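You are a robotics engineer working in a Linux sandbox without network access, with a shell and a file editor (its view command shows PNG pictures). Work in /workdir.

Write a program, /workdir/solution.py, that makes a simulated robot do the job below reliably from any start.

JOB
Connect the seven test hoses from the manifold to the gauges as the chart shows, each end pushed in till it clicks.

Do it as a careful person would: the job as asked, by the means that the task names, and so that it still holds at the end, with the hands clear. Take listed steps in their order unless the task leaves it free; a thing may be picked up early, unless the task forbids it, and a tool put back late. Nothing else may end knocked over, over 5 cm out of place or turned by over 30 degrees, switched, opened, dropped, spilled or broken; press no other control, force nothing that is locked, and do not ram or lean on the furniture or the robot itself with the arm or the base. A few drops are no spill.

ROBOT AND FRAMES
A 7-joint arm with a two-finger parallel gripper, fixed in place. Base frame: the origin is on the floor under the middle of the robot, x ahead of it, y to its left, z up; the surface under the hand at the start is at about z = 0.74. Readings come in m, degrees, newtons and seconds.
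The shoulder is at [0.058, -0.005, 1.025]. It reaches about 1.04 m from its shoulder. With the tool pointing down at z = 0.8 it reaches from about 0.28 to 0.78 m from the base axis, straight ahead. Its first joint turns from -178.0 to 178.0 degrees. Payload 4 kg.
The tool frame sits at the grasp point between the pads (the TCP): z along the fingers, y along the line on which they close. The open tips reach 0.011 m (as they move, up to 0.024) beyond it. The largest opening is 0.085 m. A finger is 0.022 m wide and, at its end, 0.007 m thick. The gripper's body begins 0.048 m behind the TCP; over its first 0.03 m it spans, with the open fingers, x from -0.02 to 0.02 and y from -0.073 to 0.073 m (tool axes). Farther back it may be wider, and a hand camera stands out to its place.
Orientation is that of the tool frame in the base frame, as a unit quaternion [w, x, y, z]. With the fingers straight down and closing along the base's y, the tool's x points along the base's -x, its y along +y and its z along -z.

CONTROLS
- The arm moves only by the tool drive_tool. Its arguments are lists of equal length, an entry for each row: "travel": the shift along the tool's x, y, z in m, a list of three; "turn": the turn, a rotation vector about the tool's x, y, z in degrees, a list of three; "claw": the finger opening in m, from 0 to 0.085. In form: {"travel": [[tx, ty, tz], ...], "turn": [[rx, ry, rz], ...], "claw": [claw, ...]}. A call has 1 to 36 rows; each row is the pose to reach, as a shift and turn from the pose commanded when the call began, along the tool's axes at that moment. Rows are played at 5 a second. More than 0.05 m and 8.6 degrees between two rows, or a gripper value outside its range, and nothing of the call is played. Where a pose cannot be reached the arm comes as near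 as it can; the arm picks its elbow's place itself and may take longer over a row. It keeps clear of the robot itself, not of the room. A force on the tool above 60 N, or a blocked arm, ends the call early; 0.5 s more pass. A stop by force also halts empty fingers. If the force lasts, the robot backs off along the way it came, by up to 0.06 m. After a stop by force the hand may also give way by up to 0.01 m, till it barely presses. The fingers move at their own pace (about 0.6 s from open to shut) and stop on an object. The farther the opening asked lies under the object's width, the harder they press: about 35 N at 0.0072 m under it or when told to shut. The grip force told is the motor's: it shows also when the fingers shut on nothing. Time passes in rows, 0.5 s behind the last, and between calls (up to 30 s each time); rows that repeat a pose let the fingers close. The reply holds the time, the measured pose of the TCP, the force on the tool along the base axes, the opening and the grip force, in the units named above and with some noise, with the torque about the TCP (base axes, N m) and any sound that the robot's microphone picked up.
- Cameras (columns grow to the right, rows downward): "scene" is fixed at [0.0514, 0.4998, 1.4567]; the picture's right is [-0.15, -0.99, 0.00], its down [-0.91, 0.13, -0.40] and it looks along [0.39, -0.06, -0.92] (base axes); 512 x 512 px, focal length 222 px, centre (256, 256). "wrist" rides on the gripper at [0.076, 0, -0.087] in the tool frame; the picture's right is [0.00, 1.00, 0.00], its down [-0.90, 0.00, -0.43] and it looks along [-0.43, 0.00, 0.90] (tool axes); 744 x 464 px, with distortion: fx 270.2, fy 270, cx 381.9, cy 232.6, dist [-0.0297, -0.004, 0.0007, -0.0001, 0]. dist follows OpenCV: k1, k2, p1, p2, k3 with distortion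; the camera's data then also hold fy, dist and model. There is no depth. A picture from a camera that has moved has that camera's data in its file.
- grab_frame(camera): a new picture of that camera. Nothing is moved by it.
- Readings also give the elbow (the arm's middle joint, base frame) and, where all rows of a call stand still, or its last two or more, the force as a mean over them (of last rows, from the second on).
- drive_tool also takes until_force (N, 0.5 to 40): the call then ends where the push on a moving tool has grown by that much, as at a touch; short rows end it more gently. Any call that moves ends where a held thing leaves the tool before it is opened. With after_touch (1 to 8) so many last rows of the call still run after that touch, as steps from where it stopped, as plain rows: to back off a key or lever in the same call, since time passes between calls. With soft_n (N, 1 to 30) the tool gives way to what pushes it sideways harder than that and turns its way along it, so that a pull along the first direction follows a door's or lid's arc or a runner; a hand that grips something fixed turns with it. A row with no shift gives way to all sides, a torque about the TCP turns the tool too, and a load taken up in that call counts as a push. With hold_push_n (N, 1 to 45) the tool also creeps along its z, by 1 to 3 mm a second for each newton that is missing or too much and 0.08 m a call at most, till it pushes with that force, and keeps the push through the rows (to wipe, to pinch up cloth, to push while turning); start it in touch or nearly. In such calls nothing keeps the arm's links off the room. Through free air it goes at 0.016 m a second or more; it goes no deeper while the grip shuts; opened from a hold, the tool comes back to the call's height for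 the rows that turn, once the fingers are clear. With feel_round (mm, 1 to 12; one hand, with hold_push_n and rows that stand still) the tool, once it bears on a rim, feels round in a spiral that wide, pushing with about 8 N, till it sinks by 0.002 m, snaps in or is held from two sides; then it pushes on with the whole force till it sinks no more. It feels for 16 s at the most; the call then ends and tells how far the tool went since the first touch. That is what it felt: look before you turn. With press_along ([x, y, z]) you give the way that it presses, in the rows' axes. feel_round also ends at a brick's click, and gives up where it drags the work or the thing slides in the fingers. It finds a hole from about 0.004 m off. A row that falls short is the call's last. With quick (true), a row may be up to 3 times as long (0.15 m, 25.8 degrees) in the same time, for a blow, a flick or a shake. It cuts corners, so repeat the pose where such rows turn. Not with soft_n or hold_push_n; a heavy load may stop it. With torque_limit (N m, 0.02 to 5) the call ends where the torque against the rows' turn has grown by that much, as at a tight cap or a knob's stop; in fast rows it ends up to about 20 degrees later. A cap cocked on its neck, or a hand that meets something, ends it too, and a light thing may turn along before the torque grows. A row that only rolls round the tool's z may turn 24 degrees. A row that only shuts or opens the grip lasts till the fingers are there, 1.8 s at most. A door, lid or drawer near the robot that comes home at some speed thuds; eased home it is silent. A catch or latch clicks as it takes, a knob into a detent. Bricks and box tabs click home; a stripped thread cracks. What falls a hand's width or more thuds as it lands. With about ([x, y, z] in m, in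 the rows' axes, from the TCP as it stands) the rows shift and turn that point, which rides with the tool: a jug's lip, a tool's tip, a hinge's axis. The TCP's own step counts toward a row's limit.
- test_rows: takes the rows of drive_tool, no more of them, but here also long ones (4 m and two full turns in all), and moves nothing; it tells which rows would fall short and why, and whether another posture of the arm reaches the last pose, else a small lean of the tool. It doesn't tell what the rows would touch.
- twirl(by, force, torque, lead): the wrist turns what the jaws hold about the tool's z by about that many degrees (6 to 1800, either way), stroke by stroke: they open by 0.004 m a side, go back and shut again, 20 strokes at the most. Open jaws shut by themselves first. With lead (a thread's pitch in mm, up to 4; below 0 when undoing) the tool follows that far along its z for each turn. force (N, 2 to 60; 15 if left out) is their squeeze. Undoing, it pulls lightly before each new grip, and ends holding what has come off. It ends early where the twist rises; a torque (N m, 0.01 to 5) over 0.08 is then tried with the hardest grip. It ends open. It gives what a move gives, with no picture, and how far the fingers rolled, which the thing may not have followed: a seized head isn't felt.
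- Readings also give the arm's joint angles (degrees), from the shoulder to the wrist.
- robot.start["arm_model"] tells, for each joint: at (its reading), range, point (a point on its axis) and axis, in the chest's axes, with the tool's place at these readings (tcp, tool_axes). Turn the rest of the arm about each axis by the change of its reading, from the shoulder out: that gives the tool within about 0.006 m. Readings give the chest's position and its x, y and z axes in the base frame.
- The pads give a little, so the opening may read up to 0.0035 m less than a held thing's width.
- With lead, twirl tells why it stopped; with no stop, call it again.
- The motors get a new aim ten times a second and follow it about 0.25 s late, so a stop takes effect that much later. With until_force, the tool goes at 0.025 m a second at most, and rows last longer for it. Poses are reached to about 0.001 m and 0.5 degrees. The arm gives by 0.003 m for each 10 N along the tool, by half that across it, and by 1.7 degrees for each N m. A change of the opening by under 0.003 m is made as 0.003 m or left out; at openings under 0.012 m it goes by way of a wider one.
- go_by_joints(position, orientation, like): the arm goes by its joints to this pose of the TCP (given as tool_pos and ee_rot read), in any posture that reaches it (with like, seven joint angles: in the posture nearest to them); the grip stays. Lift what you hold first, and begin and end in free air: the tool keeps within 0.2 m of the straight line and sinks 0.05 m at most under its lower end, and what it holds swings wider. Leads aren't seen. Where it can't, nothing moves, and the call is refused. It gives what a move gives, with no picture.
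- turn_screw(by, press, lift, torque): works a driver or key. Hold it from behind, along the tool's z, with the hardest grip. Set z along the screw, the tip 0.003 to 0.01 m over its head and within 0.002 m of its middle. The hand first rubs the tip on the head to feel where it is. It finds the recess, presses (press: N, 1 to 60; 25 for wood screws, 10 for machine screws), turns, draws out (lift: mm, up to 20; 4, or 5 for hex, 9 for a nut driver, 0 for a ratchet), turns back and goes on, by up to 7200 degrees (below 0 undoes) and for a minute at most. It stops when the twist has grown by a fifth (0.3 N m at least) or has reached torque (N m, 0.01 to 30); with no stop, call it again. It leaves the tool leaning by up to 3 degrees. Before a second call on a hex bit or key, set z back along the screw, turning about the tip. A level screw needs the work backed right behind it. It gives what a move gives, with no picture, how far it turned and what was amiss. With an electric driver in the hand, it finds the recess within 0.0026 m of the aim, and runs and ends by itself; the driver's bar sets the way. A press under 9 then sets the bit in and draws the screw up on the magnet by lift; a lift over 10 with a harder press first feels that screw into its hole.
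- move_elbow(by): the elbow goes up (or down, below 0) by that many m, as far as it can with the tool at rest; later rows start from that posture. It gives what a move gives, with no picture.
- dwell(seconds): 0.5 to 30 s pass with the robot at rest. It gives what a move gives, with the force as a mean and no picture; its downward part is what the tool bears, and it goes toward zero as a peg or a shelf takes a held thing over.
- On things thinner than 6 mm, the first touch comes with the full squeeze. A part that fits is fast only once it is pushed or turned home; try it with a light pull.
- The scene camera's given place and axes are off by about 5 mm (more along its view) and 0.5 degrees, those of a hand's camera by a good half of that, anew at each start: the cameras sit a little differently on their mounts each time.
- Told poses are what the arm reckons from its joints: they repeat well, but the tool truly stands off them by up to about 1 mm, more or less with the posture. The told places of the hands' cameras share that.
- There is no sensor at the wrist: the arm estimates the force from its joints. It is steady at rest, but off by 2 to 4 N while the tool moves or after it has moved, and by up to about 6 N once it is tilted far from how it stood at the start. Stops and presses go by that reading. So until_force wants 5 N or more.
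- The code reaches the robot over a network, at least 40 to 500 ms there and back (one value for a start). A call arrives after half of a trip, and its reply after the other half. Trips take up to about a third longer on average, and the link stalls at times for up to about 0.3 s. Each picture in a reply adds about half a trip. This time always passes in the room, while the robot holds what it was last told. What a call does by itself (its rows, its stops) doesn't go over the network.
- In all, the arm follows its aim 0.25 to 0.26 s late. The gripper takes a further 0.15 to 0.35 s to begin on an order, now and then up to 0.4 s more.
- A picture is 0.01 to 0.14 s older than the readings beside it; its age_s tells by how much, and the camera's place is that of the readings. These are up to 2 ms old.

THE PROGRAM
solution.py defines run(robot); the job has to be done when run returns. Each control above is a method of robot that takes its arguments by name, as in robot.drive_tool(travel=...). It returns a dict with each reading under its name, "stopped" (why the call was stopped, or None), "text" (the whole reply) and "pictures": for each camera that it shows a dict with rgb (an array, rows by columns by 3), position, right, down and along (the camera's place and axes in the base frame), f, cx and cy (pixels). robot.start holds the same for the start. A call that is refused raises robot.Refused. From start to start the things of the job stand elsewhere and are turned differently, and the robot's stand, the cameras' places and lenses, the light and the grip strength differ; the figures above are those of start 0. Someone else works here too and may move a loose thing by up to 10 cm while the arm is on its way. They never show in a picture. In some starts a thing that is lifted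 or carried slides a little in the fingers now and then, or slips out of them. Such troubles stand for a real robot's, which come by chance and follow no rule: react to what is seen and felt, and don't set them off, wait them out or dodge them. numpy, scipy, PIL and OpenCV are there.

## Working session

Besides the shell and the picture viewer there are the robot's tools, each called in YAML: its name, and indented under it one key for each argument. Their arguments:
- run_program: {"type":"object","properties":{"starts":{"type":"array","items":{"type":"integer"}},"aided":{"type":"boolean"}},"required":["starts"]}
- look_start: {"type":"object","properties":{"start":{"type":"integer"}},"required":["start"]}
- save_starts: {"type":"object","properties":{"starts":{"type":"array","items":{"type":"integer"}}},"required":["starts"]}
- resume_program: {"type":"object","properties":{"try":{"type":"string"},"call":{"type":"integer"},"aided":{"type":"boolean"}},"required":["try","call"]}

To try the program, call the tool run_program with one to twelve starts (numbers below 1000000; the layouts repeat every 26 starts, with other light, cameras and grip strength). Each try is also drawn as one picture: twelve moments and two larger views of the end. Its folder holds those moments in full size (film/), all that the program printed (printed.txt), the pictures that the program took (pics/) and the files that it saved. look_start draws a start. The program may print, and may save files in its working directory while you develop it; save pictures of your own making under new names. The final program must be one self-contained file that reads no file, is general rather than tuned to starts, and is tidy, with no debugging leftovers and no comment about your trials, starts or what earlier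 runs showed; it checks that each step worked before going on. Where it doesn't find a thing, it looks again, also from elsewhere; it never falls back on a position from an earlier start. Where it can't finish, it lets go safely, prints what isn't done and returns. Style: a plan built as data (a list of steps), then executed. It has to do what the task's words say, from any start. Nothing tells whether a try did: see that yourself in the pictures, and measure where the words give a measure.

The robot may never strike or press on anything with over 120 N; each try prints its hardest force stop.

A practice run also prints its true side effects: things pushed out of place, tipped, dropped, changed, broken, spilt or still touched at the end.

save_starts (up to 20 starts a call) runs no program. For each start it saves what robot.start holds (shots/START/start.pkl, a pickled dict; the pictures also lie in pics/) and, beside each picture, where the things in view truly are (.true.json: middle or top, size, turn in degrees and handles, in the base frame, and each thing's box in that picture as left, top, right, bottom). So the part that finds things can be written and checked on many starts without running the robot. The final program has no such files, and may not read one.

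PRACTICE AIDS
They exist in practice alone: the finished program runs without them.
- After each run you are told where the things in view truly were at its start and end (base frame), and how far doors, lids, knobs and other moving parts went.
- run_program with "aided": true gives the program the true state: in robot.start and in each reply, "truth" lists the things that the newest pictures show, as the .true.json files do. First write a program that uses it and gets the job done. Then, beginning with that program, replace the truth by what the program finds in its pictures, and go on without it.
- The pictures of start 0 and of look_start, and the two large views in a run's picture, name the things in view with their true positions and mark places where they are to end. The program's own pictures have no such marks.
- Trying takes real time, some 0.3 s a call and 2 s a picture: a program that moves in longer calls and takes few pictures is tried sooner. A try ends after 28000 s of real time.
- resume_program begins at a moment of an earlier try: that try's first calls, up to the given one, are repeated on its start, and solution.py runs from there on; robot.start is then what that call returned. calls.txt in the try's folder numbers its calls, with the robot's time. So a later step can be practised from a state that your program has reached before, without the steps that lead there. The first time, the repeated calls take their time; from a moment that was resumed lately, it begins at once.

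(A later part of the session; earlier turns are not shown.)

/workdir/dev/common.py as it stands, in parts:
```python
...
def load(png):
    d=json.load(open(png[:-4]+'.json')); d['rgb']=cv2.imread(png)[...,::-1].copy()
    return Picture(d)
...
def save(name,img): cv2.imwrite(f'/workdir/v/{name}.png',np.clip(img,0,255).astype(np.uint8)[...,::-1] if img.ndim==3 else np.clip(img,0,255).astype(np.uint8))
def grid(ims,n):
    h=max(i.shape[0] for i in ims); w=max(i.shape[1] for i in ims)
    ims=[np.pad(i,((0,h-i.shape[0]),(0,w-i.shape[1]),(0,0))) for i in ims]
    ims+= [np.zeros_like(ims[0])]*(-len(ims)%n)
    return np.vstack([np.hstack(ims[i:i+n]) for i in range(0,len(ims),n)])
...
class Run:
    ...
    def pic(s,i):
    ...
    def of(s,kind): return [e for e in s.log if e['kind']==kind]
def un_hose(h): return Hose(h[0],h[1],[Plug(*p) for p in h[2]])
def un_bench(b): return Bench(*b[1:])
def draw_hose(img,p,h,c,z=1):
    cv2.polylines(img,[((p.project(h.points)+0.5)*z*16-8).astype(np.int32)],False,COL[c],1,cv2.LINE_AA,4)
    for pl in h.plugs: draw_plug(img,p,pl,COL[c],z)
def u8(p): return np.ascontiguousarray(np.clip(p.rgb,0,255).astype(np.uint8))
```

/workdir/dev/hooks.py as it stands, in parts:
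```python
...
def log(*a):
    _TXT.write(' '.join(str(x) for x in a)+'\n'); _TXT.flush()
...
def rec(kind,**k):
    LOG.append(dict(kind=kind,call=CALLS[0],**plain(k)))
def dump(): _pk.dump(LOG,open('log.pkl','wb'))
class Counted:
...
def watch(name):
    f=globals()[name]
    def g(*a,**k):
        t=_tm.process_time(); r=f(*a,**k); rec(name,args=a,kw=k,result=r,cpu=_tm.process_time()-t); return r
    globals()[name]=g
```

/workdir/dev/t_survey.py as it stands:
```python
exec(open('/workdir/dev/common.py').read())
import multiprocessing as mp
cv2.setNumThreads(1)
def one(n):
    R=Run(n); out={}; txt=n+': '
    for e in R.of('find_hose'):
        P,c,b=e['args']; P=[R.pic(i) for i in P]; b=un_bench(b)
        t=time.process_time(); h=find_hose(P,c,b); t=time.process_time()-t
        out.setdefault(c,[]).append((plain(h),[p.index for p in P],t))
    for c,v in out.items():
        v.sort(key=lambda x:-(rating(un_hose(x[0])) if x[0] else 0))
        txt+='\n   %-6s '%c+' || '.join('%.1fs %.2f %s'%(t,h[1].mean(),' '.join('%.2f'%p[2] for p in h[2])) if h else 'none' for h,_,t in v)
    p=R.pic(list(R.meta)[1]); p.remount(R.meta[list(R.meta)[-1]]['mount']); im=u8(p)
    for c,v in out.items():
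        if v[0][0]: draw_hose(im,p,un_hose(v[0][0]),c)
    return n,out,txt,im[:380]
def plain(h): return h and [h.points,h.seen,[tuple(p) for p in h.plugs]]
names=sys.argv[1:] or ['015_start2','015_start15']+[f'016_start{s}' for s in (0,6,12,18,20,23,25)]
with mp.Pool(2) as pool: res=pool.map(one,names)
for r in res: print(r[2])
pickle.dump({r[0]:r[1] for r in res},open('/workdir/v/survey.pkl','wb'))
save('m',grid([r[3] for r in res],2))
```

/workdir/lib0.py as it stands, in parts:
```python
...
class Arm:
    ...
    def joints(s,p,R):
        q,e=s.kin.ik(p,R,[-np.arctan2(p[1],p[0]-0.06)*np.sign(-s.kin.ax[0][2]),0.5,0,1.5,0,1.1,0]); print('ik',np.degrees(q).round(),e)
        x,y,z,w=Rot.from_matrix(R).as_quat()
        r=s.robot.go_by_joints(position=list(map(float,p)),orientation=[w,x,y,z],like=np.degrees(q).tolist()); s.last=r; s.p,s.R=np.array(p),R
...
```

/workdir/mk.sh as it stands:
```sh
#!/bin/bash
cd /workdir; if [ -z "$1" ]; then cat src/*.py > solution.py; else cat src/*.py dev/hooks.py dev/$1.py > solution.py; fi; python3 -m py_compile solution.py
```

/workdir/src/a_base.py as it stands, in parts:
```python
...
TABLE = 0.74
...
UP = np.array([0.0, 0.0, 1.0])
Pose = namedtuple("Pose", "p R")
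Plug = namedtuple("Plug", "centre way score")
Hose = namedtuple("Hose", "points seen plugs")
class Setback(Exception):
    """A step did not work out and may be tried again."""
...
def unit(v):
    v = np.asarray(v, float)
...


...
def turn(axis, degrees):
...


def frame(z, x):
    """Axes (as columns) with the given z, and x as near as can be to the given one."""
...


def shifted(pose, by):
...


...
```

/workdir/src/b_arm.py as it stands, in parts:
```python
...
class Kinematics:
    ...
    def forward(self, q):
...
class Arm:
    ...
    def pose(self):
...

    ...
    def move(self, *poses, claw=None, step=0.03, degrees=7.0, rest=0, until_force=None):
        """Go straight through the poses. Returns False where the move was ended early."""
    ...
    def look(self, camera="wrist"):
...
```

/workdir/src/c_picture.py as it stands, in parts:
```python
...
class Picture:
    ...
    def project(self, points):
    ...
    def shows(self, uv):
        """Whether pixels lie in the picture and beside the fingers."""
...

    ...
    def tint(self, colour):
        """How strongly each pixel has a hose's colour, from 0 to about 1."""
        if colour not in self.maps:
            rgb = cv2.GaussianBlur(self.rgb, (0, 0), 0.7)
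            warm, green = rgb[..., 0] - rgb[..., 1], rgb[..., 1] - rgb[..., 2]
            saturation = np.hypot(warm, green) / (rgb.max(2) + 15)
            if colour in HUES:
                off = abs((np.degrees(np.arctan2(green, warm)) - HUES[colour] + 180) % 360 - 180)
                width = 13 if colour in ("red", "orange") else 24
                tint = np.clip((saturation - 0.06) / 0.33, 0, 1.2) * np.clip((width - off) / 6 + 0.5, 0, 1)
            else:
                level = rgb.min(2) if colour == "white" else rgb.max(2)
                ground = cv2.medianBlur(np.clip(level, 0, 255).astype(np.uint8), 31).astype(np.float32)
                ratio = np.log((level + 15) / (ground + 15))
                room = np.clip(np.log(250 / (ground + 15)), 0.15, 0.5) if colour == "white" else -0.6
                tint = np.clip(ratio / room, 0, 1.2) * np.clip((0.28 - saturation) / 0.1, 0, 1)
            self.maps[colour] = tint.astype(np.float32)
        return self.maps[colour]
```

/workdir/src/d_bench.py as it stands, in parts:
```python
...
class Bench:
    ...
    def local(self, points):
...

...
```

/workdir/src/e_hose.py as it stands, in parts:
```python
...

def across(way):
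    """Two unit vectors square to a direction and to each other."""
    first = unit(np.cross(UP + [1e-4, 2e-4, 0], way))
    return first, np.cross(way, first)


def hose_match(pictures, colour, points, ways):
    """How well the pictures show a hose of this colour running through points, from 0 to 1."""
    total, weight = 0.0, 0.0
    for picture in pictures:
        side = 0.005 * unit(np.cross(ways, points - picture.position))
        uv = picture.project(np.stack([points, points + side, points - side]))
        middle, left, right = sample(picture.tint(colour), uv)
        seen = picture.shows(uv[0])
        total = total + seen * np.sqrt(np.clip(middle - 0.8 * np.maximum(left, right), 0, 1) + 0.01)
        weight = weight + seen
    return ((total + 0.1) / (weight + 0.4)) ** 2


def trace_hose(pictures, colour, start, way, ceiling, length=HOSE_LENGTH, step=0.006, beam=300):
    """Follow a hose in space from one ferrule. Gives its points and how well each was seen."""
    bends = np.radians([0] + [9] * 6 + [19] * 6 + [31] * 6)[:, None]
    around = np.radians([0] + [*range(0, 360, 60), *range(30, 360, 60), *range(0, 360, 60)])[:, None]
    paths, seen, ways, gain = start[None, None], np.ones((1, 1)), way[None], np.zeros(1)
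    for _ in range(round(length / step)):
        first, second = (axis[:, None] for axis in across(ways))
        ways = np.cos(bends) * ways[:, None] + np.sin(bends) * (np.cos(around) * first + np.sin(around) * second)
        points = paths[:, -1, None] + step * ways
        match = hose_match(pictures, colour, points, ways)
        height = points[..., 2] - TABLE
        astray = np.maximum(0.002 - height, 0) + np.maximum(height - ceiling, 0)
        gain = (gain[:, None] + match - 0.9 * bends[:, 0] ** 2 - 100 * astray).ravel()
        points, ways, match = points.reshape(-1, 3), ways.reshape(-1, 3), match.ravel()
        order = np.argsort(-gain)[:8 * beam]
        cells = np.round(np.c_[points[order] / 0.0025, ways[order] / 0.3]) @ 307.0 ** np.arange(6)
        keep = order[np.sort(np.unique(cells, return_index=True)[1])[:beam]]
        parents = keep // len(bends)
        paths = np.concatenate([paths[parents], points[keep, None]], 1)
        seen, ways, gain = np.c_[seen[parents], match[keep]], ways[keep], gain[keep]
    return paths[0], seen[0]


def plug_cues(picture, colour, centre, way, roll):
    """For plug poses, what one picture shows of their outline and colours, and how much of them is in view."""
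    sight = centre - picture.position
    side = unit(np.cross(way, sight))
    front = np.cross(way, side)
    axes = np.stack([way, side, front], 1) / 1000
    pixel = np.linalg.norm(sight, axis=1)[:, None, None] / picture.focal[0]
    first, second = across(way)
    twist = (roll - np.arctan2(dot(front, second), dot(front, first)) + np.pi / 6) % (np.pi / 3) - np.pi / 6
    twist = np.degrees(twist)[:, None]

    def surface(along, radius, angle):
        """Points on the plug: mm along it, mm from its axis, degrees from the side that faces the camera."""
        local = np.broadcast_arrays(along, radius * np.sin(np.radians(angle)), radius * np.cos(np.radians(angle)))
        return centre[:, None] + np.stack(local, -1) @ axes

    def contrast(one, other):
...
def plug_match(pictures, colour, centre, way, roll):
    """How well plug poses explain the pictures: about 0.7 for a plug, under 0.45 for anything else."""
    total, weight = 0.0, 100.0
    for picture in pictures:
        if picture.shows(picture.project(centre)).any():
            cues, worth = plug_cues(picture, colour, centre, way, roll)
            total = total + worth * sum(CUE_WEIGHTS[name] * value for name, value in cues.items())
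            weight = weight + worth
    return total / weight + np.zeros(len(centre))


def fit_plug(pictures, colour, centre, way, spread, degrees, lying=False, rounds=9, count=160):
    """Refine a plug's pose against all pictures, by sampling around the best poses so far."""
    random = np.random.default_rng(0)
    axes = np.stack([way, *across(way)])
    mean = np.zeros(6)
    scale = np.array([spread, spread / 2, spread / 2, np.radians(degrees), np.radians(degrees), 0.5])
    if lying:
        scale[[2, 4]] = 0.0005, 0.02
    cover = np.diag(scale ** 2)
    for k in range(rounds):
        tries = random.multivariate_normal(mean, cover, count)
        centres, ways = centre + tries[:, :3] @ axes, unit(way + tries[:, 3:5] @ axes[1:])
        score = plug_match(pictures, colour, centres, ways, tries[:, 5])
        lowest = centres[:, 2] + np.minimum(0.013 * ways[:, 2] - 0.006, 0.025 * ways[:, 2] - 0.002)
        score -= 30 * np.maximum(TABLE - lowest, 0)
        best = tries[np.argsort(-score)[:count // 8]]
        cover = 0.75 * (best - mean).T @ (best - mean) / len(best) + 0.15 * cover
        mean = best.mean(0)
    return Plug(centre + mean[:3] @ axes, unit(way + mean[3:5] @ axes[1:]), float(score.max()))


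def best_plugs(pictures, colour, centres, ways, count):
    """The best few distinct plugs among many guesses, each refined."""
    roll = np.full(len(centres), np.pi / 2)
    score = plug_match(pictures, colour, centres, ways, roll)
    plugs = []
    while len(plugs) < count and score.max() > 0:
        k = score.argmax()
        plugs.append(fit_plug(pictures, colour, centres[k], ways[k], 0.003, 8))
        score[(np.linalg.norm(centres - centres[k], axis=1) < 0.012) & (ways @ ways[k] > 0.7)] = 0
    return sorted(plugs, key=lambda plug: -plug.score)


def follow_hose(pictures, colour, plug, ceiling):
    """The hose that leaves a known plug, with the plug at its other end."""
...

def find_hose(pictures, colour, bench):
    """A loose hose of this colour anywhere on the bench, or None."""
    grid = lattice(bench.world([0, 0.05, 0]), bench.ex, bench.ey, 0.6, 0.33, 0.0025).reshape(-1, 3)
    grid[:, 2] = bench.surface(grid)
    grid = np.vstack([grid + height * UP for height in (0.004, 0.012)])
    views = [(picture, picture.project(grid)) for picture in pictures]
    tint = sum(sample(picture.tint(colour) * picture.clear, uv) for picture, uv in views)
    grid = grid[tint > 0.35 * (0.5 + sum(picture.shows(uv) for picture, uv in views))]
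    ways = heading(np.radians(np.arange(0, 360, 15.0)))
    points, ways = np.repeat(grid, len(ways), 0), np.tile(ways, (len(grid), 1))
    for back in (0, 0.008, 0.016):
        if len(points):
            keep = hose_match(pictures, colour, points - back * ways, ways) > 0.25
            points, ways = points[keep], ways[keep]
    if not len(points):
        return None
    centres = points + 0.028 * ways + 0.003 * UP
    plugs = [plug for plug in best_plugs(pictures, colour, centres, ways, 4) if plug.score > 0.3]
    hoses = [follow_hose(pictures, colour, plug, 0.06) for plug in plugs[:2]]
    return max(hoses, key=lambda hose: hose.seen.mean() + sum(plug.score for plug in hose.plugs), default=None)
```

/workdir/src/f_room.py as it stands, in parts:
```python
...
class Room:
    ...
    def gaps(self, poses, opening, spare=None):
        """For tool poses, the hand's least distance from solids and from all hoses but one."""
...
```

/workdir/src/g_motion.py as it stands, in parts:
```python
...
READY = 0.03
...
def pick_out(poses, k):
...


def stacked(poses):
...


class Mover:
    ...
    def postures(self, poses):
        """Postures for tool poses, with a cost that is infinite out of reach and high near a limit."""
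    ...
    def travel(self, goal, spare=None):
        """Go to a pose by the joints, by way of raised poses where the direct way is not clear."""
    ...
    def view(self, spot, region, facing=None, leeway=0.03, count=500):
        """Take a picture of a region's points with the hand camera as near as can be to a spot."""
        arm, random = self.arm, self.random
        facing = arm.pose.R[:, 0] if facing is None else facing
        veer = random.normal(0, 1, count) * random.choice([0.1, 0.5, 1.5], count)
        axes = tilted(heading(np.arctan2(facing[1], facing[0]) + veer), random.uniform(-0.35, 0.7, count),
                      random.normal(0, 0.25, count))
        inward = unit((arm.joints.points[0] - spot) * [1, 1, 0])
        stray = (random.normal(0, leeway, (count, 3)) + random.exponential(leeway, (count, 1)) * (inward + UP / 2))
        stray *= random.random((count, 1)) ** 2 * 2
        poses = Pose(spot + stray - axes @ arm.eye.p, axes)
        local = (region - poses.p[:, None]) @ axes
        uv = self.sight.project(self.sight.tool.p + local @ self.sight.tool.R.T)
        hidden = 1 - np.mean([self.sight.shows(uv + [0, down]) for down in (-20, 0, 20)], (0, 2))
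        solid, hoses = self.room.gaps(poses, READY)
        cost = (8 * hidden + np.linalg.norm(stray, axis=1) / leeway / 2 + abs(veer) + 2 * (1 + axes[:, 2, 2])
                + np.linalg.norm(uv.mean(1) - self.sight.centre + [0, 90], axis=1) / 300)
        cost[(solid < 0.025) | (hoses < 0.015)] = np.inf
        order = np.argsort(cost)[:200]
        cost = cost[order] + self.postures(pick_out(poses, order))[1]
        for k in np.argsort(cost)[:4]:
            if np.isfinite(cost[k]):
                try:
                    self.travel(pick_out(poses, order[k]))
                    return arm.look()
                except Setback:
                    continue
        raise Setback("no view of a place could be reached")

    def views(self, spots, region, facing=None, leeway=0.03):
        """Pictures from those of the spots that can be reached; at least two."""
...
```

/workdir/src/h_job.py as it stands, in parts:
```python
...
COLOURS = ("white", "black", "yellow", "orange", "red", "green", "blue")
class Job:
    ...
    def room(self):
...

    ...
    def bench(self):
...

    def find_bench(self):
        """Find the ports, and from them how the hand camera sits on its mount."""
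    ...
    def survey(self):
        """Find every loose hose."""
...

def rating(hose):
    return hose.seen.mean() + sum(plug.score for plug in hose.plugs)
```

View /workdir/v/m.png

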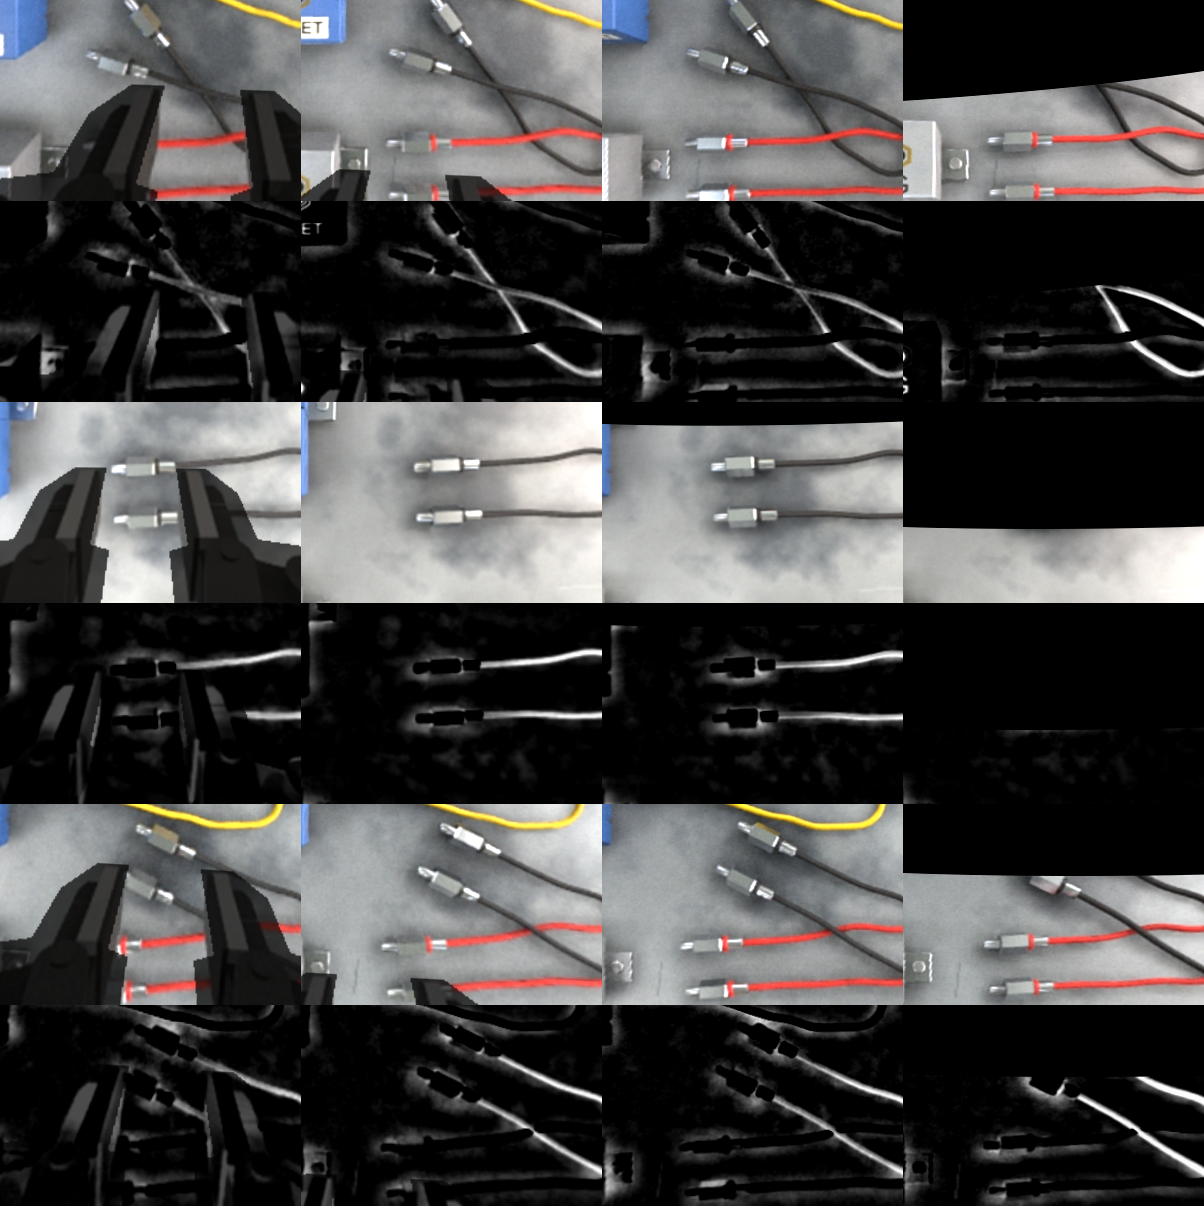

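```bash
cd /workdir && python3 - <<'EOF'
p='/workdir/src/c_picture.py'
s=open(p).read()
i=s.index('            else:\n                level'); j=s.index('            self.maps[colour] = tint')
s=s[:i]+'''            else:
                level, pure = (rgb.min(2), 225) if colour == "white" else (255 - rgb.max(2), 215)
                ground = cv2.medianBlur(np.clip(level, 0, 255).astype(np.uint8), 31).astype(np.float32)
                ground = np.minimum(ground, cv2.morphologyEx(level, cv2.MORPH_OPEN, np.ones((9, 9))))
                full = np.clip(pure - ground, 25, 80)
                tint = np.clip((level - ground - 3) / full, 0, 1.2) * np.clip((0.28 - saturation) / 0.1, 0, 1)
'''+s[j:]
open(p,'w').write(s)
p='/workdir/src/e_hose.py'
s=open(p).read()
s=s.replace("total, weight = 0.0, 100.0","total, weight = 0.0, 250.0")
s=s.replace("best_plugs(pictures, colour, centres, ways, 4) if plug.score > 0.3]","best_plugs(pictures, colour, centres, ways, 5) if plug.score > 0.42]").replace("for plug in plugs[:2]]","for plug in plugs[:3]]")
s=s.replace("key=lambda hose: hose.seen.mean() + sum(plug.score for plug in hose.plugs), default=None)","key=rating, default=None)")
s=s.replace('''def find_hose(''','''def rating(hose):
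    """How sure a found hose is: over 2.6 for a true one."""
    return 2 * hose.seen.mean() + sum(plug.score for plug in hose.plugs)


def find_hose(''')
open(p,'w').write(s)
p='/workdir/src/h_job.py'
s=open(p).read()
s=s[:s.index('def rating')]
open(p,'w').write(s)
p='/workdir/dev/t_survey.py'
s=open(p).read()
s=s.replace("P,c,b=e['args'];","P,c,b=e['args']\n        if c not in os.environ.get('C',c): continue\n       ")
s=s.replace("txt+='\\n   %-6s '","txt+='  ## %-6s '")
open(p,'w').write(s)
EOF
export OMP_NUM_THREADS=1 OPENBLAS_NUM_THREADS=1; time C=black,white python3 dev/t_survey.py
```

```text
015_start2:   ## white  2.8s 0.81 0.63 0.64 || 1.7s 0.58 0.47 0.46  ## black  2.4s 0.59 0.66 0.64 || 1.6s 0.60 0.46 0.42
015_start15:   ## white  2.4s 0.82 0.66 0.67 || 1.5s 0.46 0.49  ## black  1.9s 0.65 0.63 0.56 || 2.1s 0.27 0.51 0.26
016_start0:   ## white  2.9s 0.86 0.75 0.73 || 1.8s 0.60 0.50 0.56  ## black  2.7s 0.70 0.65 0.72 || 1.6s 0.35 0.55 0.33
016_start6:   ## white  2.6s 0.75 0.72 0.75 || 1.7s 0.23 0.47 0.40  ## black  2.4s 0.65 0.66 0.62 || none
016_start12:   ## white  2.5s 0.79 0.68 0.66 || 2.1s 0.51 0.62 0.46  ## black  1.9s 0.62 0.62 0.41 || 1.8s 0.31 0.53 0.34
016_start18:   ## white  2.6s 0.81 0.70 0.72 || 2.1s 0.31 0.54 0.42  ## black  2.4s 0.65 0.71 0.41 || 2.2s 0.31 0.52 0.27
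016_start20:   ## white  2.4s 0.82 0.65 0.65 || 1.5s 0.34 0.52  ## black  2.3s 0.58 0.59 0.66 || 1.5s 0.19 0.47 0.27
016_start23:   ## white  2.7s 0.80 0.70 0.69 || 2.0s 0.30 0.49 0.48  ## black  2.4s 0.63 0.64 0.73 || 2.0s 0.30 0.51 0.28
016_start25:   ## white  2.6s 0.80 0.68 0.70 || 1.9s 0.55 0.48 0.43  ## black  3.0s 0.71 0.68 0.60 || 1.6s 0.30 0.49 0.29
real	0m43.714s
user	1m17.454s
sys	0m0.498s
```

```bash
cd /workdir && cat > dev/v_black.py <<'EOF'
exec(open('/workdir/dev/common.py').read())
ims=[]; S=pickle.load(open('v/survey.pkl','rb')); c=sys.argv[1]
for n in sys.argv[2:]:
    R=Run(n); h,P,_=S[n][c][0]; h=un_hose(h); b=un_bench(R.of('survey')[0]['bench'])
    p=max([R.pic(i) for i in P],key=lambda p:p.shows(p.project(h.points)).mean()+sum(p.shows(p.project(pl.centre[None]))[0] for pl in h.plugs))
    u,v=p.project(h.points.mean(0)).astype(int); u=np.clip(u-140,0,464); v=np.clip(v-80,0,300)
    for im in (u8(p),np.clip(np.repeat(p.tint(c)[...,None],3,2)*210,0,255).astype(np.uint8)):
        im=cv2.resize(im,None,fx=2,fy=2,interpolation=cv2.INTER_CUBIC)
        if len(ims)%2==0: draw_hose(im,p,h,c,2)
        ims.append(im[2*v:2*v+320,2*u:2*u+560])
    print(n,(h.seen*9).astype(int),((h.points[:,2]-TABLE)*1000).astype(int))
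save('m',grid(ims,2))
EOF
python3 dev/v_black.py black 015_start2 016_start12 016_start18
```

```text
015_start2 [9 5 5 4 2 0 0 3 1 3 4 5 6 6 6 6 6 6 6 6 6 6 7 6 7 6 7 7 7 6 6 6 6 6 6 6 6 6 5 6 1 0 6 6 6 5 3 4 3 3 2 4 4 4 4 4 1] [ 5  5  5  4  4  6  8 10 10 10  9  9  8  8  8  9  9  9  9  9  9 10  9  8  7  7  6  5  4  2  1  2  2  3  2  1  2  2  2  2  3  3  3  2  3  2  2  3  4  5  5  6  6  5  4  3
  1]
016_start12 [9 2 3 3 5 0 1 4 5 5 6 6 6 6 6 6 6 6 6 6 6 6 6 6 6 5 5 5 6 6 6 6 6 6 6 6 5 5 5 5 5 5 5 5 5 5 5 5 5 5 5 5 4 5 5 4 4] [ 4  3  3  3  2  2  2  2  2  1  1  2  2  2  2  2  2  2  3  3  2  3  3  3  2  3  3  2  1  1  2  4  6  7  8  7  7  5  4  3  3  3  5  8 12 16 19 23 27 30 35 39 43 48 52 56
 59]
016_start18 [9 6 5 6 6 4 5 6 6 5 5 6 6 6 6 6 6 5 5 4 6 6 2 0 0 3 4 5 5 6 5 6 6 6 7 7 6 6 7 7 6 6 6 6 6 6 6 5 4 5 5 5 5 6 6 6 6] [ 9  9 10  9  9  9  8  7  7  7  6  6  6  5  5  5  4  4  4  5  5  4  4  5  6  8  9  9  8  8  7  6  5  4  4  4  2  2  2  1  2  2  2  2  2  2  4  6  9 12 16 21 27 32 38 44
 50]
```

View /workdir/v/m.png

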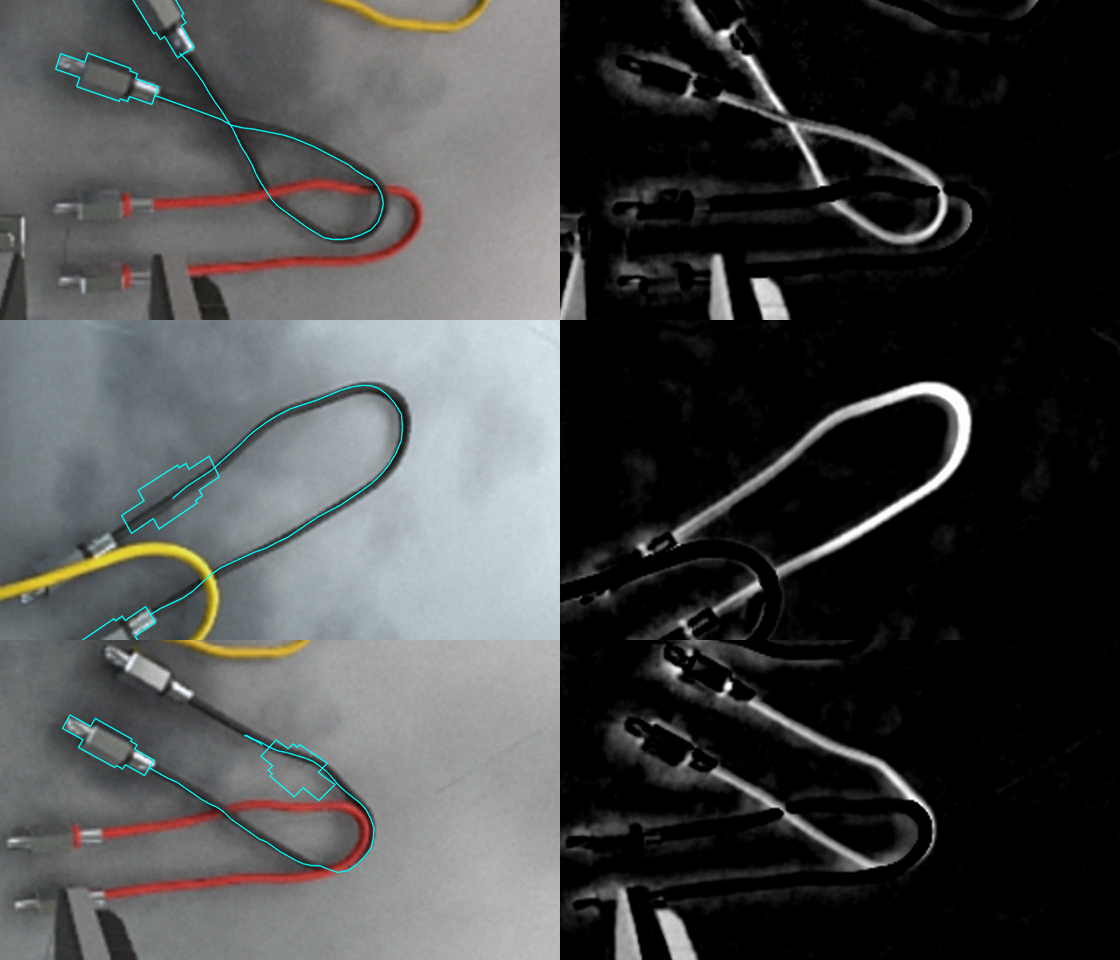

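```bash
cd /workdir && python3 - <<'EOF'
p='/workdir/src/e_hose.py'
s=open(p).read()
s=s.replace("return ((total + 0.1) / (weight + 0.4)) ** 2","return ((total + 0.15) / (weight + 0.6)) ** 2")
s=s.replace('''        astray = np.maximum(0.002 - height, 0) + np.maximum(height - ceiling, 0)
        gain = (gain[:, None] + match - 0.9 * bends[:, 0] ** 2 - 100 * astray).ravel()''','''        astray = 100 * np.maximum(0.002 - height, 0) + 8 * np.maximum(height - ceiling, 0)
        gain = (gain[:, None] + 0.7 * np.tanh(match / 0.4) - 0.9 * bends[:, 0] ** 2 - astray).ravel()''')
s=s.replace("follow_hose(pictures, colour, plug, 0.06)","follow_hose(pictures, colour, plug, 0.012)")
open(p,'w').write(s)
EOF
export OMP_NUM_THREADS=1 OPENBLAS_NUM_THREADS=1; time C=black,orange python3 dev/t_survey.py
```

```text
015_start2:   ## black  2.9s 0.54 0.66 0.64 || 2.2s 0.49 0.50 0.50  ## orange 3.1s 0.78 0.83 0.79 || none
015_start15:   ## black  2.0s 0.58 0.63 0.56 || 2.0s 0.26 0.51 0.42  ## orange 2.8s 0.77 0.76 0.83 || none
016_start0:   ## black  3.3s 0.63 0.71 0.65 || 1.5s 0.29 0.48  ## orange 2.7s 0.75 0.82 0.86 || none
016_start6:   ## black  2.9s 0.59 0.62 0.66 || none  ## orange 2.7s 0.75 0.79 0.77 || none
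016_start12:   ## black  2.2s 0.34 0.54 0.37 || 2.3s 0.31 0.53 0.39  ## orange 2.8s 0.78 0.76 0.82 || none
016_start18:   ## black  3.2s 0.58 0.71 0.42 || 2.0s 0.25 0.53 0.30  ## orange 2.9s 0.78 0.85 0.80 || none
016_start20:   ## black  2.9s 0.53 0.59 0.65 || none  ## orange 2.7s 0.79 0.78 0.76 || none
016_start23:   ## black  3.0s 0.58 0.64 0.72 || 2.3s 0.26 0.48 0.30  ## orange 3.1s 0.66 0.77 0.76 || 2.0s 0.51 0.59 0.47
016_start25:   ## black  3.1s 0.65 0.60 0.68 || 1.8s 0.41 0.49 0.44  ## orange 3.1s 0.79 0.77 0.82 || none
real	0m40.653s
user	1m13.370s
sys	0m0.585s
```

```bash
cd /workdir && python3 - <<'EOF'
p='/workdir/src/e_hose.py'
s=open(p).read()
i=s.index('def fit_plug'); j=s.index('def best_plugs')
s=s[:i]+'''def fit_plug(pictures, colour, guess, spread=(3, 1.5, 1.5, 8, 8), trust=0.0, upward=UP, rounds=9, count=160):
    """Refine a plug's pose by sampling around the best poses so far.

    The spread is in mm along, beside and above the plug and in degrees sideways and upward.
    With trust, a pose pays for its distance from the guess.
    """
    random = np.random.default_rng(0)
    axes = np.stack([guess.way, *across(guess.way, upward)])
    scale = np.r_[np.array(spread[:3]) / 1000, np.radians(spread[3:]), 0.5]
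    mean, cover = np.zeros(6), np.diag(scale ** 2)
    for _ in range(rounds):
        tries = random.multivariate_normal(mean, cover, count)
        centres, ways = guess.centre + tries[:, :3] @ axes, unit(guess.way + tries[:, 3:5] @ axes[1:])
        lowest = centres[:, 2] + np.minimum(0.013 * ways[:, 2] - 0.006, 0.025 * ways[:, 2] - 0.002)
        score = (plug_match(pictures, colour, centres, ways, tries[:, 5]) - 30 * np.maximum(TABLE - lowest, 0)
                 - trust * ((tries / scale)[:, :5] ** 2).sum(1))
        best = tries[np.argsort(-score)[:count // 8]]
        cover = 0.75 * (best - mean).T @ (best - mean) / len(best) + 0.15 * cover
        mean = best.mean(0)
    return Plug(guess.centre + mean[:3] @ axes, unit(guess.way + mean[3:5] @ axes[1:]), float(score.max()))


'''+s[j:]
s=s.replace("fit_plug(pictures, colour, centres[k], ways[k], 0.003, 8)","fit_plug(pictures, colour, Plug(centres[k], ways[k], 0))")
s=s.replace('''def across(way):
    """Two unit vectors square to a direction and to each other."""
    first = unit(np.cross(UP + [1e-4, 2e-4, 0], way))''','''def across(way, upward=UP):
    """Two unit vectors square to a direction: one sideways, one upward."""
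    first = unit(np.cross(upward + [1e-4, 2e-4, 0], way))''')
s=s.replace('''    first, second = across(way)
    twist =''','''    first, second = across(way, UP if abs(way[:, 2].mean()) < 0.8 else np.array([1.0, 0, 0]))
    twist =''')
open(p,'w').write(s)
p='/workdir/src/g_motion.py'
s=open(p).read()
s=s.replace('''        stray = (random.normal(0, leeway, (count, 3)) + random.exponential(leeway, (count, 1)) * (inward + UP / 2))
        stray *= random.random((count, 1)) ** 2 * 2
''','''        beyond = max(np.linalg.norm(spot - arm.joints.points[0]) - 0.72, 0)
        stray = random.normal(0, leeway, (count, 3)) + random.exponential(leeway, (count, 1)) * (inward + UP / 2)
        stray = 2 * random.random((count, 1)) ** 2 * stray + random.uniform(0, 1.5 * beyond, (count, 1)) * inward
''')
s=s.replace('''        order = np.argsort(cost)[:200]
''','''        cost[np.linalg.norm(poses.p - 0.31 * axes[:, :, 2] - arm.joints.points[1], axis=1) > 0.72] = np.inf
        order = np.argsort(cost)[:200]
''')
open(p,'w').write(s)
EOF
cat > src/g2_grasp.py <<'EOF'
# ---------------------------------------------------------------- grasps

Grasp = namedtuple("Grasp", "tilt roll depth claw")


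def grasp_pose(plug, grasp):
    """The tool pose that takes a plug by its hexagon, leaning back over the hose. Grasps may be arrays."""
    tilt, roll, depth = (np.asarray(value, float)[..., None] for value in grasp[:3])
    side, up = across(plug.way)
    normal = np.cos(roll) * up + np.sin(roll) * side
    axes = frame(np.sin(tilt) * plug.way - np.cos(tilt) * normal, np.cos(tilt) * plug.way + np.sin(tilt) * normal)
    corner = plug.centre + (0.010 - 0.022 * np.cos(tilt)) * plug.way - depth * normal
    return Pose(corner + 0.011 * axes[..., 0] - 0.0244 * axes[..., 2], axes)


def in_tool(plug, tool):
    return Plug(tool.R.T @ (plug.centre - tool.p), tool.R.T @ plug.way, plug.score)


def in_base(held, tool):
    return Plug(tool.p + tool.R @ held.centre, tool.R @ held.way, held.score)


def tip_of(plug):
    return plug.centre + 0.025 * plug.way


def upright(held, tip, lean):
    """The tool pose that holds a plug nose down with its tip at a place, the hand leaning toward lean."""
    axes = frame(-UP, lean) @ frame(held.way, np.array([1.0, 0, 0])).T
    return Pose(tip - axes @ tip_of(held), axes)


EOF
mv src/g2_grasp.py src/e2_grasp.py; mv src/e_hose.py src/e1_hose.py
cat >> src/g_motion.py <<'EOF'
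EOF
python3 - <<'EOF'
p='/workdir/src/g_motion.py'
s=open(p).read().rstrip()
s+='''

    def carry(self, held, places, axes, turning, step=0.025):
        """Lead a held plug's tip through places while the hand turns to the given axes.

        Turning tells for each place how much of the turn is done there.
        """
        arm = self.arm
        places = np.array([tip_of(in_base(held, arm.aim)), *places])
        q = self.postures(Pose(np.array([arm.aim.p, places[-1] - axes @ tip_of(held)]), np.array([arm.aim.R, axes])))[0]
        marks = np.linspace(0, len(places) - 1, 8 * len(places) - 7)
        tips = np.stack([np.interp(marks, range(len(places)), along) for along in places.T], 1)
        done = np.interp(marks, range(len(places)), [0, *turning])[:, None]
        turned = arm.joints.forward(q[0] + done * (q[1] - q[0]))[1]
        turned[done[:, 0] == 0], turned[done[:, 0] == 1] = arm.aim.R, axes
        return Pose(tips - turned @ tip_of(held), turned)


'''
open(p,'w').write(s)
EOF
cat > dev/x2.py <<'EOF'
for _n in ('find_hose','fit_plug','follow_hose'): watch(_n)
CH={'red':(0,2),'blue':(1,0),'yellow':(2,4),'green':(3,1),'white':(4,6),'orange':(5,3),'black':(6,5)}
def L(j,p): return (j.bench.local(p)*1000).round(1)
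def D(j,w):
    v=w@j.bench.axes; return 'head %.0f pitch %.0f'%(np.degrees(np.arctan2(v[1],v[0])),np.degrees(np.arcsin(v[2])))
def tr(j,colour):
    T=[t for t in (j.arm.robot.truth or []) if t['name']==colour+' hose plug']
    for t in T: log('   TRUTH',L(j,np.array(t['centre'])),'tilt',t.get('tilt'),t.get('foot_top_z'),'in tool',(1000*j.arm.pose.R.T@(t['centre']-j.arm.pose.p)).round(1))
def choose(j,colour,plugs,tilt=50):
    best=None
    for plug in plugs:
        G=Grasp(*(a.ravel() for a in np.meshgrid(np.radians([tilt]),np.radians(np.arange(-180,180,10.)),[0.0058,0.008,0.010])),0.028)
        P=grasp_pose(plug,G); solid,hoses=j.room.gaps(P,0.028,colour)
        q,strain=j.mover.postures(P)
        cost=strain+2*(1+P.R[:,2,2])+3*abs(P.R[:,2,1])-100*G.depth+np.maximum(0.004-hoses,0)*300
        cost[solid<0.001]=np.inf
        k=cost.argmin(); log('  plug',L(j,plug.centre),D(j,plug.way),'%.2f'%plug.score,'cost %.2f'%cost[k],'roll',np.degrees(G.roll[k]),G.depth[k],'gaps',solid[k].round(4),hoses[k].round(4))
        if best is None or cost[k]<best[0]: best=(cost[k],plug,Grasp(G.tilt[k],G.roll[k],G.depth[k],0.028))
    if not np.isfinite(best[0]): raise Setback('no grasp')
    return best[1:]
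def pick(j,colour,plug,g,pictures):
    arm=j.arm
    P=grasp_pose(plug,g)
    j.mover.travel(shifted(P,0.06*UP),colour)
    pic=arm.look(); tr(j,colour)
    new=fit_plug(pictures+[pic],colour,plug,(2,1.5,1.5,5,5))
    log('  refit',L(j,new.centre),D(j,new.way),'%.2f'%new.score,'alone %.2f'%fit_plug([pic],colour,new,(1,1,1,3,3),0.005).score)
    P=grasp_pose(new,g)
    P=shifted(P,max(0.0012-j.room.gaps(stacked([P]),g.claw)[0][0],0)*UP)
    arm.move(shifted(P,0.02*UP),claw=g.claw)
    arm.move(P,step=0.005,until_force=12)
    held=in_tool(new,arm.pose)
    arm.move(claw=0,rest=1)
    if arm.opening<0.012: raise Setback('missed')
    arm.move(shifted(arm.aim,0.05*UP))
    return inhand(j,colour,held)
def inhand(j,colour,held):
    pic=j.arm.look(); tr(j,colour)
    free=in_tool(fit_plug([pic],colour,in_base(held,pic.tool),(3,1,2,3,6),0.0,pic.tool.R[:,0]),pic.tool)
    new=in_tool(fit_plug([pic],colour,in_base(held,pic.tool),(4,1,1,3,3),0.006,pic.tool.R[:,0]),pic.tool)
    for n,h in (('exp',held),('fit',new),('free',free)): log('  held',n,(h.centre*1000).round(1),'pitch %.1f yaw %.1f'%(np.degrees(np.arctan2(h.way[0],h.way[2])),np.degrees(h.way[1])),'%.2f'%h.score)
    return new
def follow(j,P): 
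    q,s=j.mover.postures(P); log('  path strain',s.max(),'gaps',[g.min().round(3) for g in j.room.gaps(P,0.017)])
    j.arm.move(*[pick_out(P,k) for k in range(2,len(P.p),2)])
def insert(j,colour,held,port,lean,off=np.zeros(3)):
    arm=j.arm; top=j.bench.ports[port]
    def depth(): return (top-tip_of(in_base(held,arm.pose)))[2]
    arm.move(upright(held,top+off+0.004*UP,lean),rest=2); F0=arm.force
    pic=arm.look(); tr(j,colour)
    arm.move(upright(held,top+off-0.012*UP,lean),step=0.003,until_force=8)
    log('  touch depth %.1f'%(depth()*1000),'tip',L(j,tip_of(in_base(held,arm.pose)))-L(j,top))
    if depth()<0.003: raise Setback('missed port')
    base=arm.aim; c=top-0.004*UP; side=np.zeros(3); n=arm.clicks
    for k in range(4,30,4):
        Q=turn(base.R[:,1],-min(k/7,3))
        arm.move(Pose(c+Q@(base.p-c)+side-0.001*k*UP,Q@base.R),step=0.003,rest=2)
        F=arm.force-F0; side[:2]+=F[:2]*0.0004
        log('   push',k,'depth %.1f'%(depth()*1000),'F tool-ish',np.array([F@lean,F@np.cross(UP,lean),F[2]]).round(1))
        if arm.clicks>n: break
    arm.move(arm.pose); arm.look(); tr(j,colour)
    arm.move(claw=READY,rest=1)
    arm.move(shifted(arm.aim,-0.05*arm.aim.R[:,2]),shifted(arm.aim,-0.1*arm.aim.R[:,2]+0.05*UP))
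    if arm.clicks==n: raise Setback('no click')
    j.room.seated[port]=colour
def seated_plug(j,port): return Plug(j.bench.ports[port]+0.013*UP,-UP,1.0)
def show(j,h):
    log('  hose seen %.2f'%h.seen.mean(),(h.seen*9).astype(int)); log('  pts',' '.join(str(L(j,p).round().astype(int)) for p in h.points[::6]))
    for pl in h.plugs: log('  plug',L(j,pl.centre),D(j,pl.way),'%.2f'%pl.score)
def first_end(j,colour,reach=0.24,angle=20):
    b=j.bench; arm=j.arm; h=j.room.hoses[colour]; port=CH[colour][0]
    mid=np.mean([p.centre for p in h.plugs],0); way=unit(sum(p.way for p in h.plugs)*[1,1,0]); side=np.cross(UP,way)
    region=np.vstack([h.points[::8]]+[tip_of(p) for p in h.plugs]*3)
    pics=j.mover.views([mid+0.18*UP-0.02*way+s*0.08*side for s in(-1,1)],region,way)
    h=find_hose(pics,colour,b); show(j,h); j.room.hoses[colour]=h
    plugs=sorted(h.plugs,key=lambda p:-b.local(p.centre)[1])
    plug,g=choose(j,colour,plugs[:1])
    held=pick(j,colour,plug,g,pics); del j.room.hoses[colour]
    s=np.sign(b.local(mid)[0]); lean=unit(-s*b.ex-b.ey); top=b.ports[port]
    away=np.cos(np.radians(angle))*s*b.ex-np.sin(np.radians(angle))*b.ey
    here=tip_of(in_base(held,arm.aim)); here[2]=TABLE+0.30
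    lay=top+reach*away; lay[2]=TABLE+0.27
    follow(j,j.mover.carry(held,[here,lay],upright(held,top,lean).R,[0.3,1])); arm.look('scene')
    arm.move(upright(held,top+0.6*reach*away+0.13*UP,lean),upright(held,top+0.03*UP,lean)); arm.look('scene')
    held=inhand(j,colour,held)
    insert(j,colour,held,port,lean)
    return away
def look_free(j,colour,away):
    b=j.bench; port=CH[colour][0]; top=b.ports[port]; mid=top+0.15*away; side=np.cross(UP,away)
    region=np.array([top+r*away+z*UP+s*side for r in(0,0.12,0.28) for z in(-0.04,0.04) for s in(-0.05,0.05)])
    pics=j.mover.views([mid+0.24*UP+s*0.1*side+t*away for s,t in((-1,0),(1,0),(0,0.12))],region,b.ey); tr(j,colour)
    h=follow_hose(pics,colour,seated_plug(j,port),0.3); show(j,h); j.room.hoses[colour]=h
    return pics,h
def second_end(j,colour,away,s):
    b=j.bench; arm=j.arm
    pics,h=look_free(j,colour,away)
    plug,g=choose(j,colour,h.plugs[1:])
    held=pick(j,colour,plug,g,pics); del j.room.hoses[colour]
    port=7+CH[colour][1]; top=b.ports[port]; m=b.ports[CH[colour][0]]; lean=s*b.ex
    here=tip_of(in_base(held,arm.aim)); up=0.5*(here+m); up[2]=TABLE+0.22
    follow(j,j.mover.carry(held,[up,top+0.17*UP,top+0.03*UP],upright(held,top,lean).R,[0.4,1,1]))
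    held=inhand(j,colour,held)
    insert(j,colour,held,port,lean)
    mid=0.5*(top+m); region=np.array([top,m,mid+0.16*UP])
    pics=j.mover.views([mid+0.3*UP+s*0.12*b.ex for s in(-1,1)],region,b.ey)
    pts,seen=trace_hose(pics,colour,m+0.038*UP,UP,0.3); h=Hose(pts,seen,[]); show(j,h); j.room.hoses[colour]=h
def run(robot):
    j=Job(Counted(robot))
    try:
        j.find_bench(); j.survey(); rec('survey',hoses=j.room.hoses,bench=j.bench)
        for colour in COLOURS[:2]:
            log('=====',colour); away=first_end(j,colour); second_end(j,colour,away,-1)
    except Setback as e: log('SETBACK',e); print('SETBACK',e)
    finally: dump()
EOF
./mk.sh x2
```

```text
(no output)
```

run_program:
  starts: [0,14]
  aided: true

```text
start 0: the program ran to its end; ended at 158 s after 54 calls; force stops 0; side effects: th white hose b is still touched; picture: runs/017_start0/film.png
truly, at the start (base frame, m): red test hose middle [0.469, 0.242, 0.743]; red hose plug middle [0.378, 0.301, 0.747], turned 126.0 degrees; red hose plug middle [0.406, 0.33, 0.747], turned 141.0 degrees; blue test hose middle [0.013, 0.634, 0.743]; blue hose plug middle [0.079, 0.549, 0.747], turned 139.0 degrees; blue hose plug middle [0.106, 0.58, 0.747], turned 147.0 degrees; yellow test hose middle [0.691, 0.388, 0.743]; yellow hose plug middle [0.593, 0.433, 0.747], turned 148.0 degrees; yellow hose plug middle [0.616, 0.466, 0.747], turned 145.0 degrees; green test hose middle [0.14, 0.784, 0.744]; green hose plug middle [0.229, 0.724, 0.748], turned -22.0 degrees; green hose plug middle [0.248, 0.761, 0.747], turned 175.0 degrees; white test hose middle [0.533, 0.184, 0.745]; white hose plug middle [0.432, 0.217, 0.747], turned 90.0 degrees; white hose plug middle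 [0.448, 0.25, 0.748], turned -27.0 degrees; orange test hose middle [0.155, 0.73, 0.745]
truly, at the end (base frame, m): red test hose middle [0.469, 0.243, 0.743]; red hose plug middle [0.377, 0.301, 0.747], turned 138.0 degrees; red hose plug middle [0.406, 0.33, 0.747], turned 138.0 degrees; blue test hose middle [0.013, 0.634, 0.743]; blue hose plug middle [0.079, 0.549, 0.747], turned 139.0 degrees; blue hose plug middle [0.106, 0.58, 0.747], turned 147.0 degrees; yellow test hose middle [0.691, 0.388, 0.743]; yellow hose plug middle [0.593, 0.433, 0.747], turned 148.0 degrees; yellow hose plug middle [0.616, 0.466, 0.747], turned 145.0 degrees; green test hose middle [0.14, 0.784, 0.744]; green hose plug middle [0.229, 0.724, 0.748], turned -22.0 degrees; green hose plug middle [0.248, 0.761, 0.747], turned 175.0 degrees; white test hose middle [0.443, 0.427, 0.793]; white hose plug middle [0.492, 0.29, 0.749], turned -168.0 degrees; white hose plug middle [0.357, 0.45, 0.807], turned 1.0 degrees; orange test hose middle [0.155, 0.73, 0.745]
SETBACK missed port

start 14: the program ran to its end; ended at 47 s after 18 calls; force stops 0; side effects: none; picture: runs/017_start14/film.png
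truly, at the start (base frame, m): red test hose middle [0.612, 0.074, 0.743]; red hose plug middle [0.548, 0.162, 0.747], turned 119.0 degrees; red hose plug middle [0.585, 0.177, 0.747], turned 119.0 degrees; blue test hose middle [0.092, 0.524, 0.743]; blue hose plug middle [0.158, 0.439, 0.747], turned 139.0 degrees; blue hose plug middle [0.184, 0.469, 0.747], turned 146.0 degrees; yellow test hose middle [0.81, 0.201, 0.743]; yellow hose plug middle [0.717, 0.255, 0.747], turned 143.0 degrees; yellow hose plug middle [0.743, 0.285, 0.747], turned 139.0 degrees; green test hose middle [0.257, 0.693, 0.743]; green hose plug middle [0.289, 0.589, 0.747], turned 121.0 degrees; green hose plug middle [0.324, 0.608, 0.747], turned 116.0 degrees; white test hose middle [0.592, -0.019, 0.743]; white hose plug middle [0.508, 0.047, 0.747], turned 129.0 degrees; white hose plug middle [0.537, 0.074, 0.747], turned 128.0 degrees; orange test hose middle [0.172, 0.482, 0.745]
truly, at the end (base frame, m): red test hose middle [0.612, 0.074, 0.743]; red hose plug middle [0.548, 0.162, 0.747], turned 119.0 degrees; red hose plug middle [0.585, 0.177, 0.747], turned 119.0 degrees; blue test hose middle [0.092, 0.524, 0.743]; blue hose plug middle [0.158, 0.439, 0.747], turned 139.0 degrees; blue hose plug middle [0.184, 0.469, 0.747], turned 146.0 degrees; yellow test hose middle [0.81, 0.201, 0.743]; yellow hose plug middle [0.717, 0.255, 0.747], turned 143.0 degrees; yellow hose plug middle [0.743, 0.285, 0.747], turned 139.0 degrees; green test hose middle [0.257, 0.693, 0.743]; green hose plug middle [0.289, 0.589, 0.747], turned 121.0 degrees; green hose plug middle [0.324, 0.608, 0.747], turned 116.0 degrees; white test hose middle [0.592, -0.019, 0.743]; white hose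 plug middle [0.508, 0.047, 0.747], turned 129.0 degrees; white hose plug middle [0.537, 0.074, 0.747], turned 128.0 degrees; orange test hose middle [0.172, 0.482, 0.745]
SETBACK no view of a place could be reached
```

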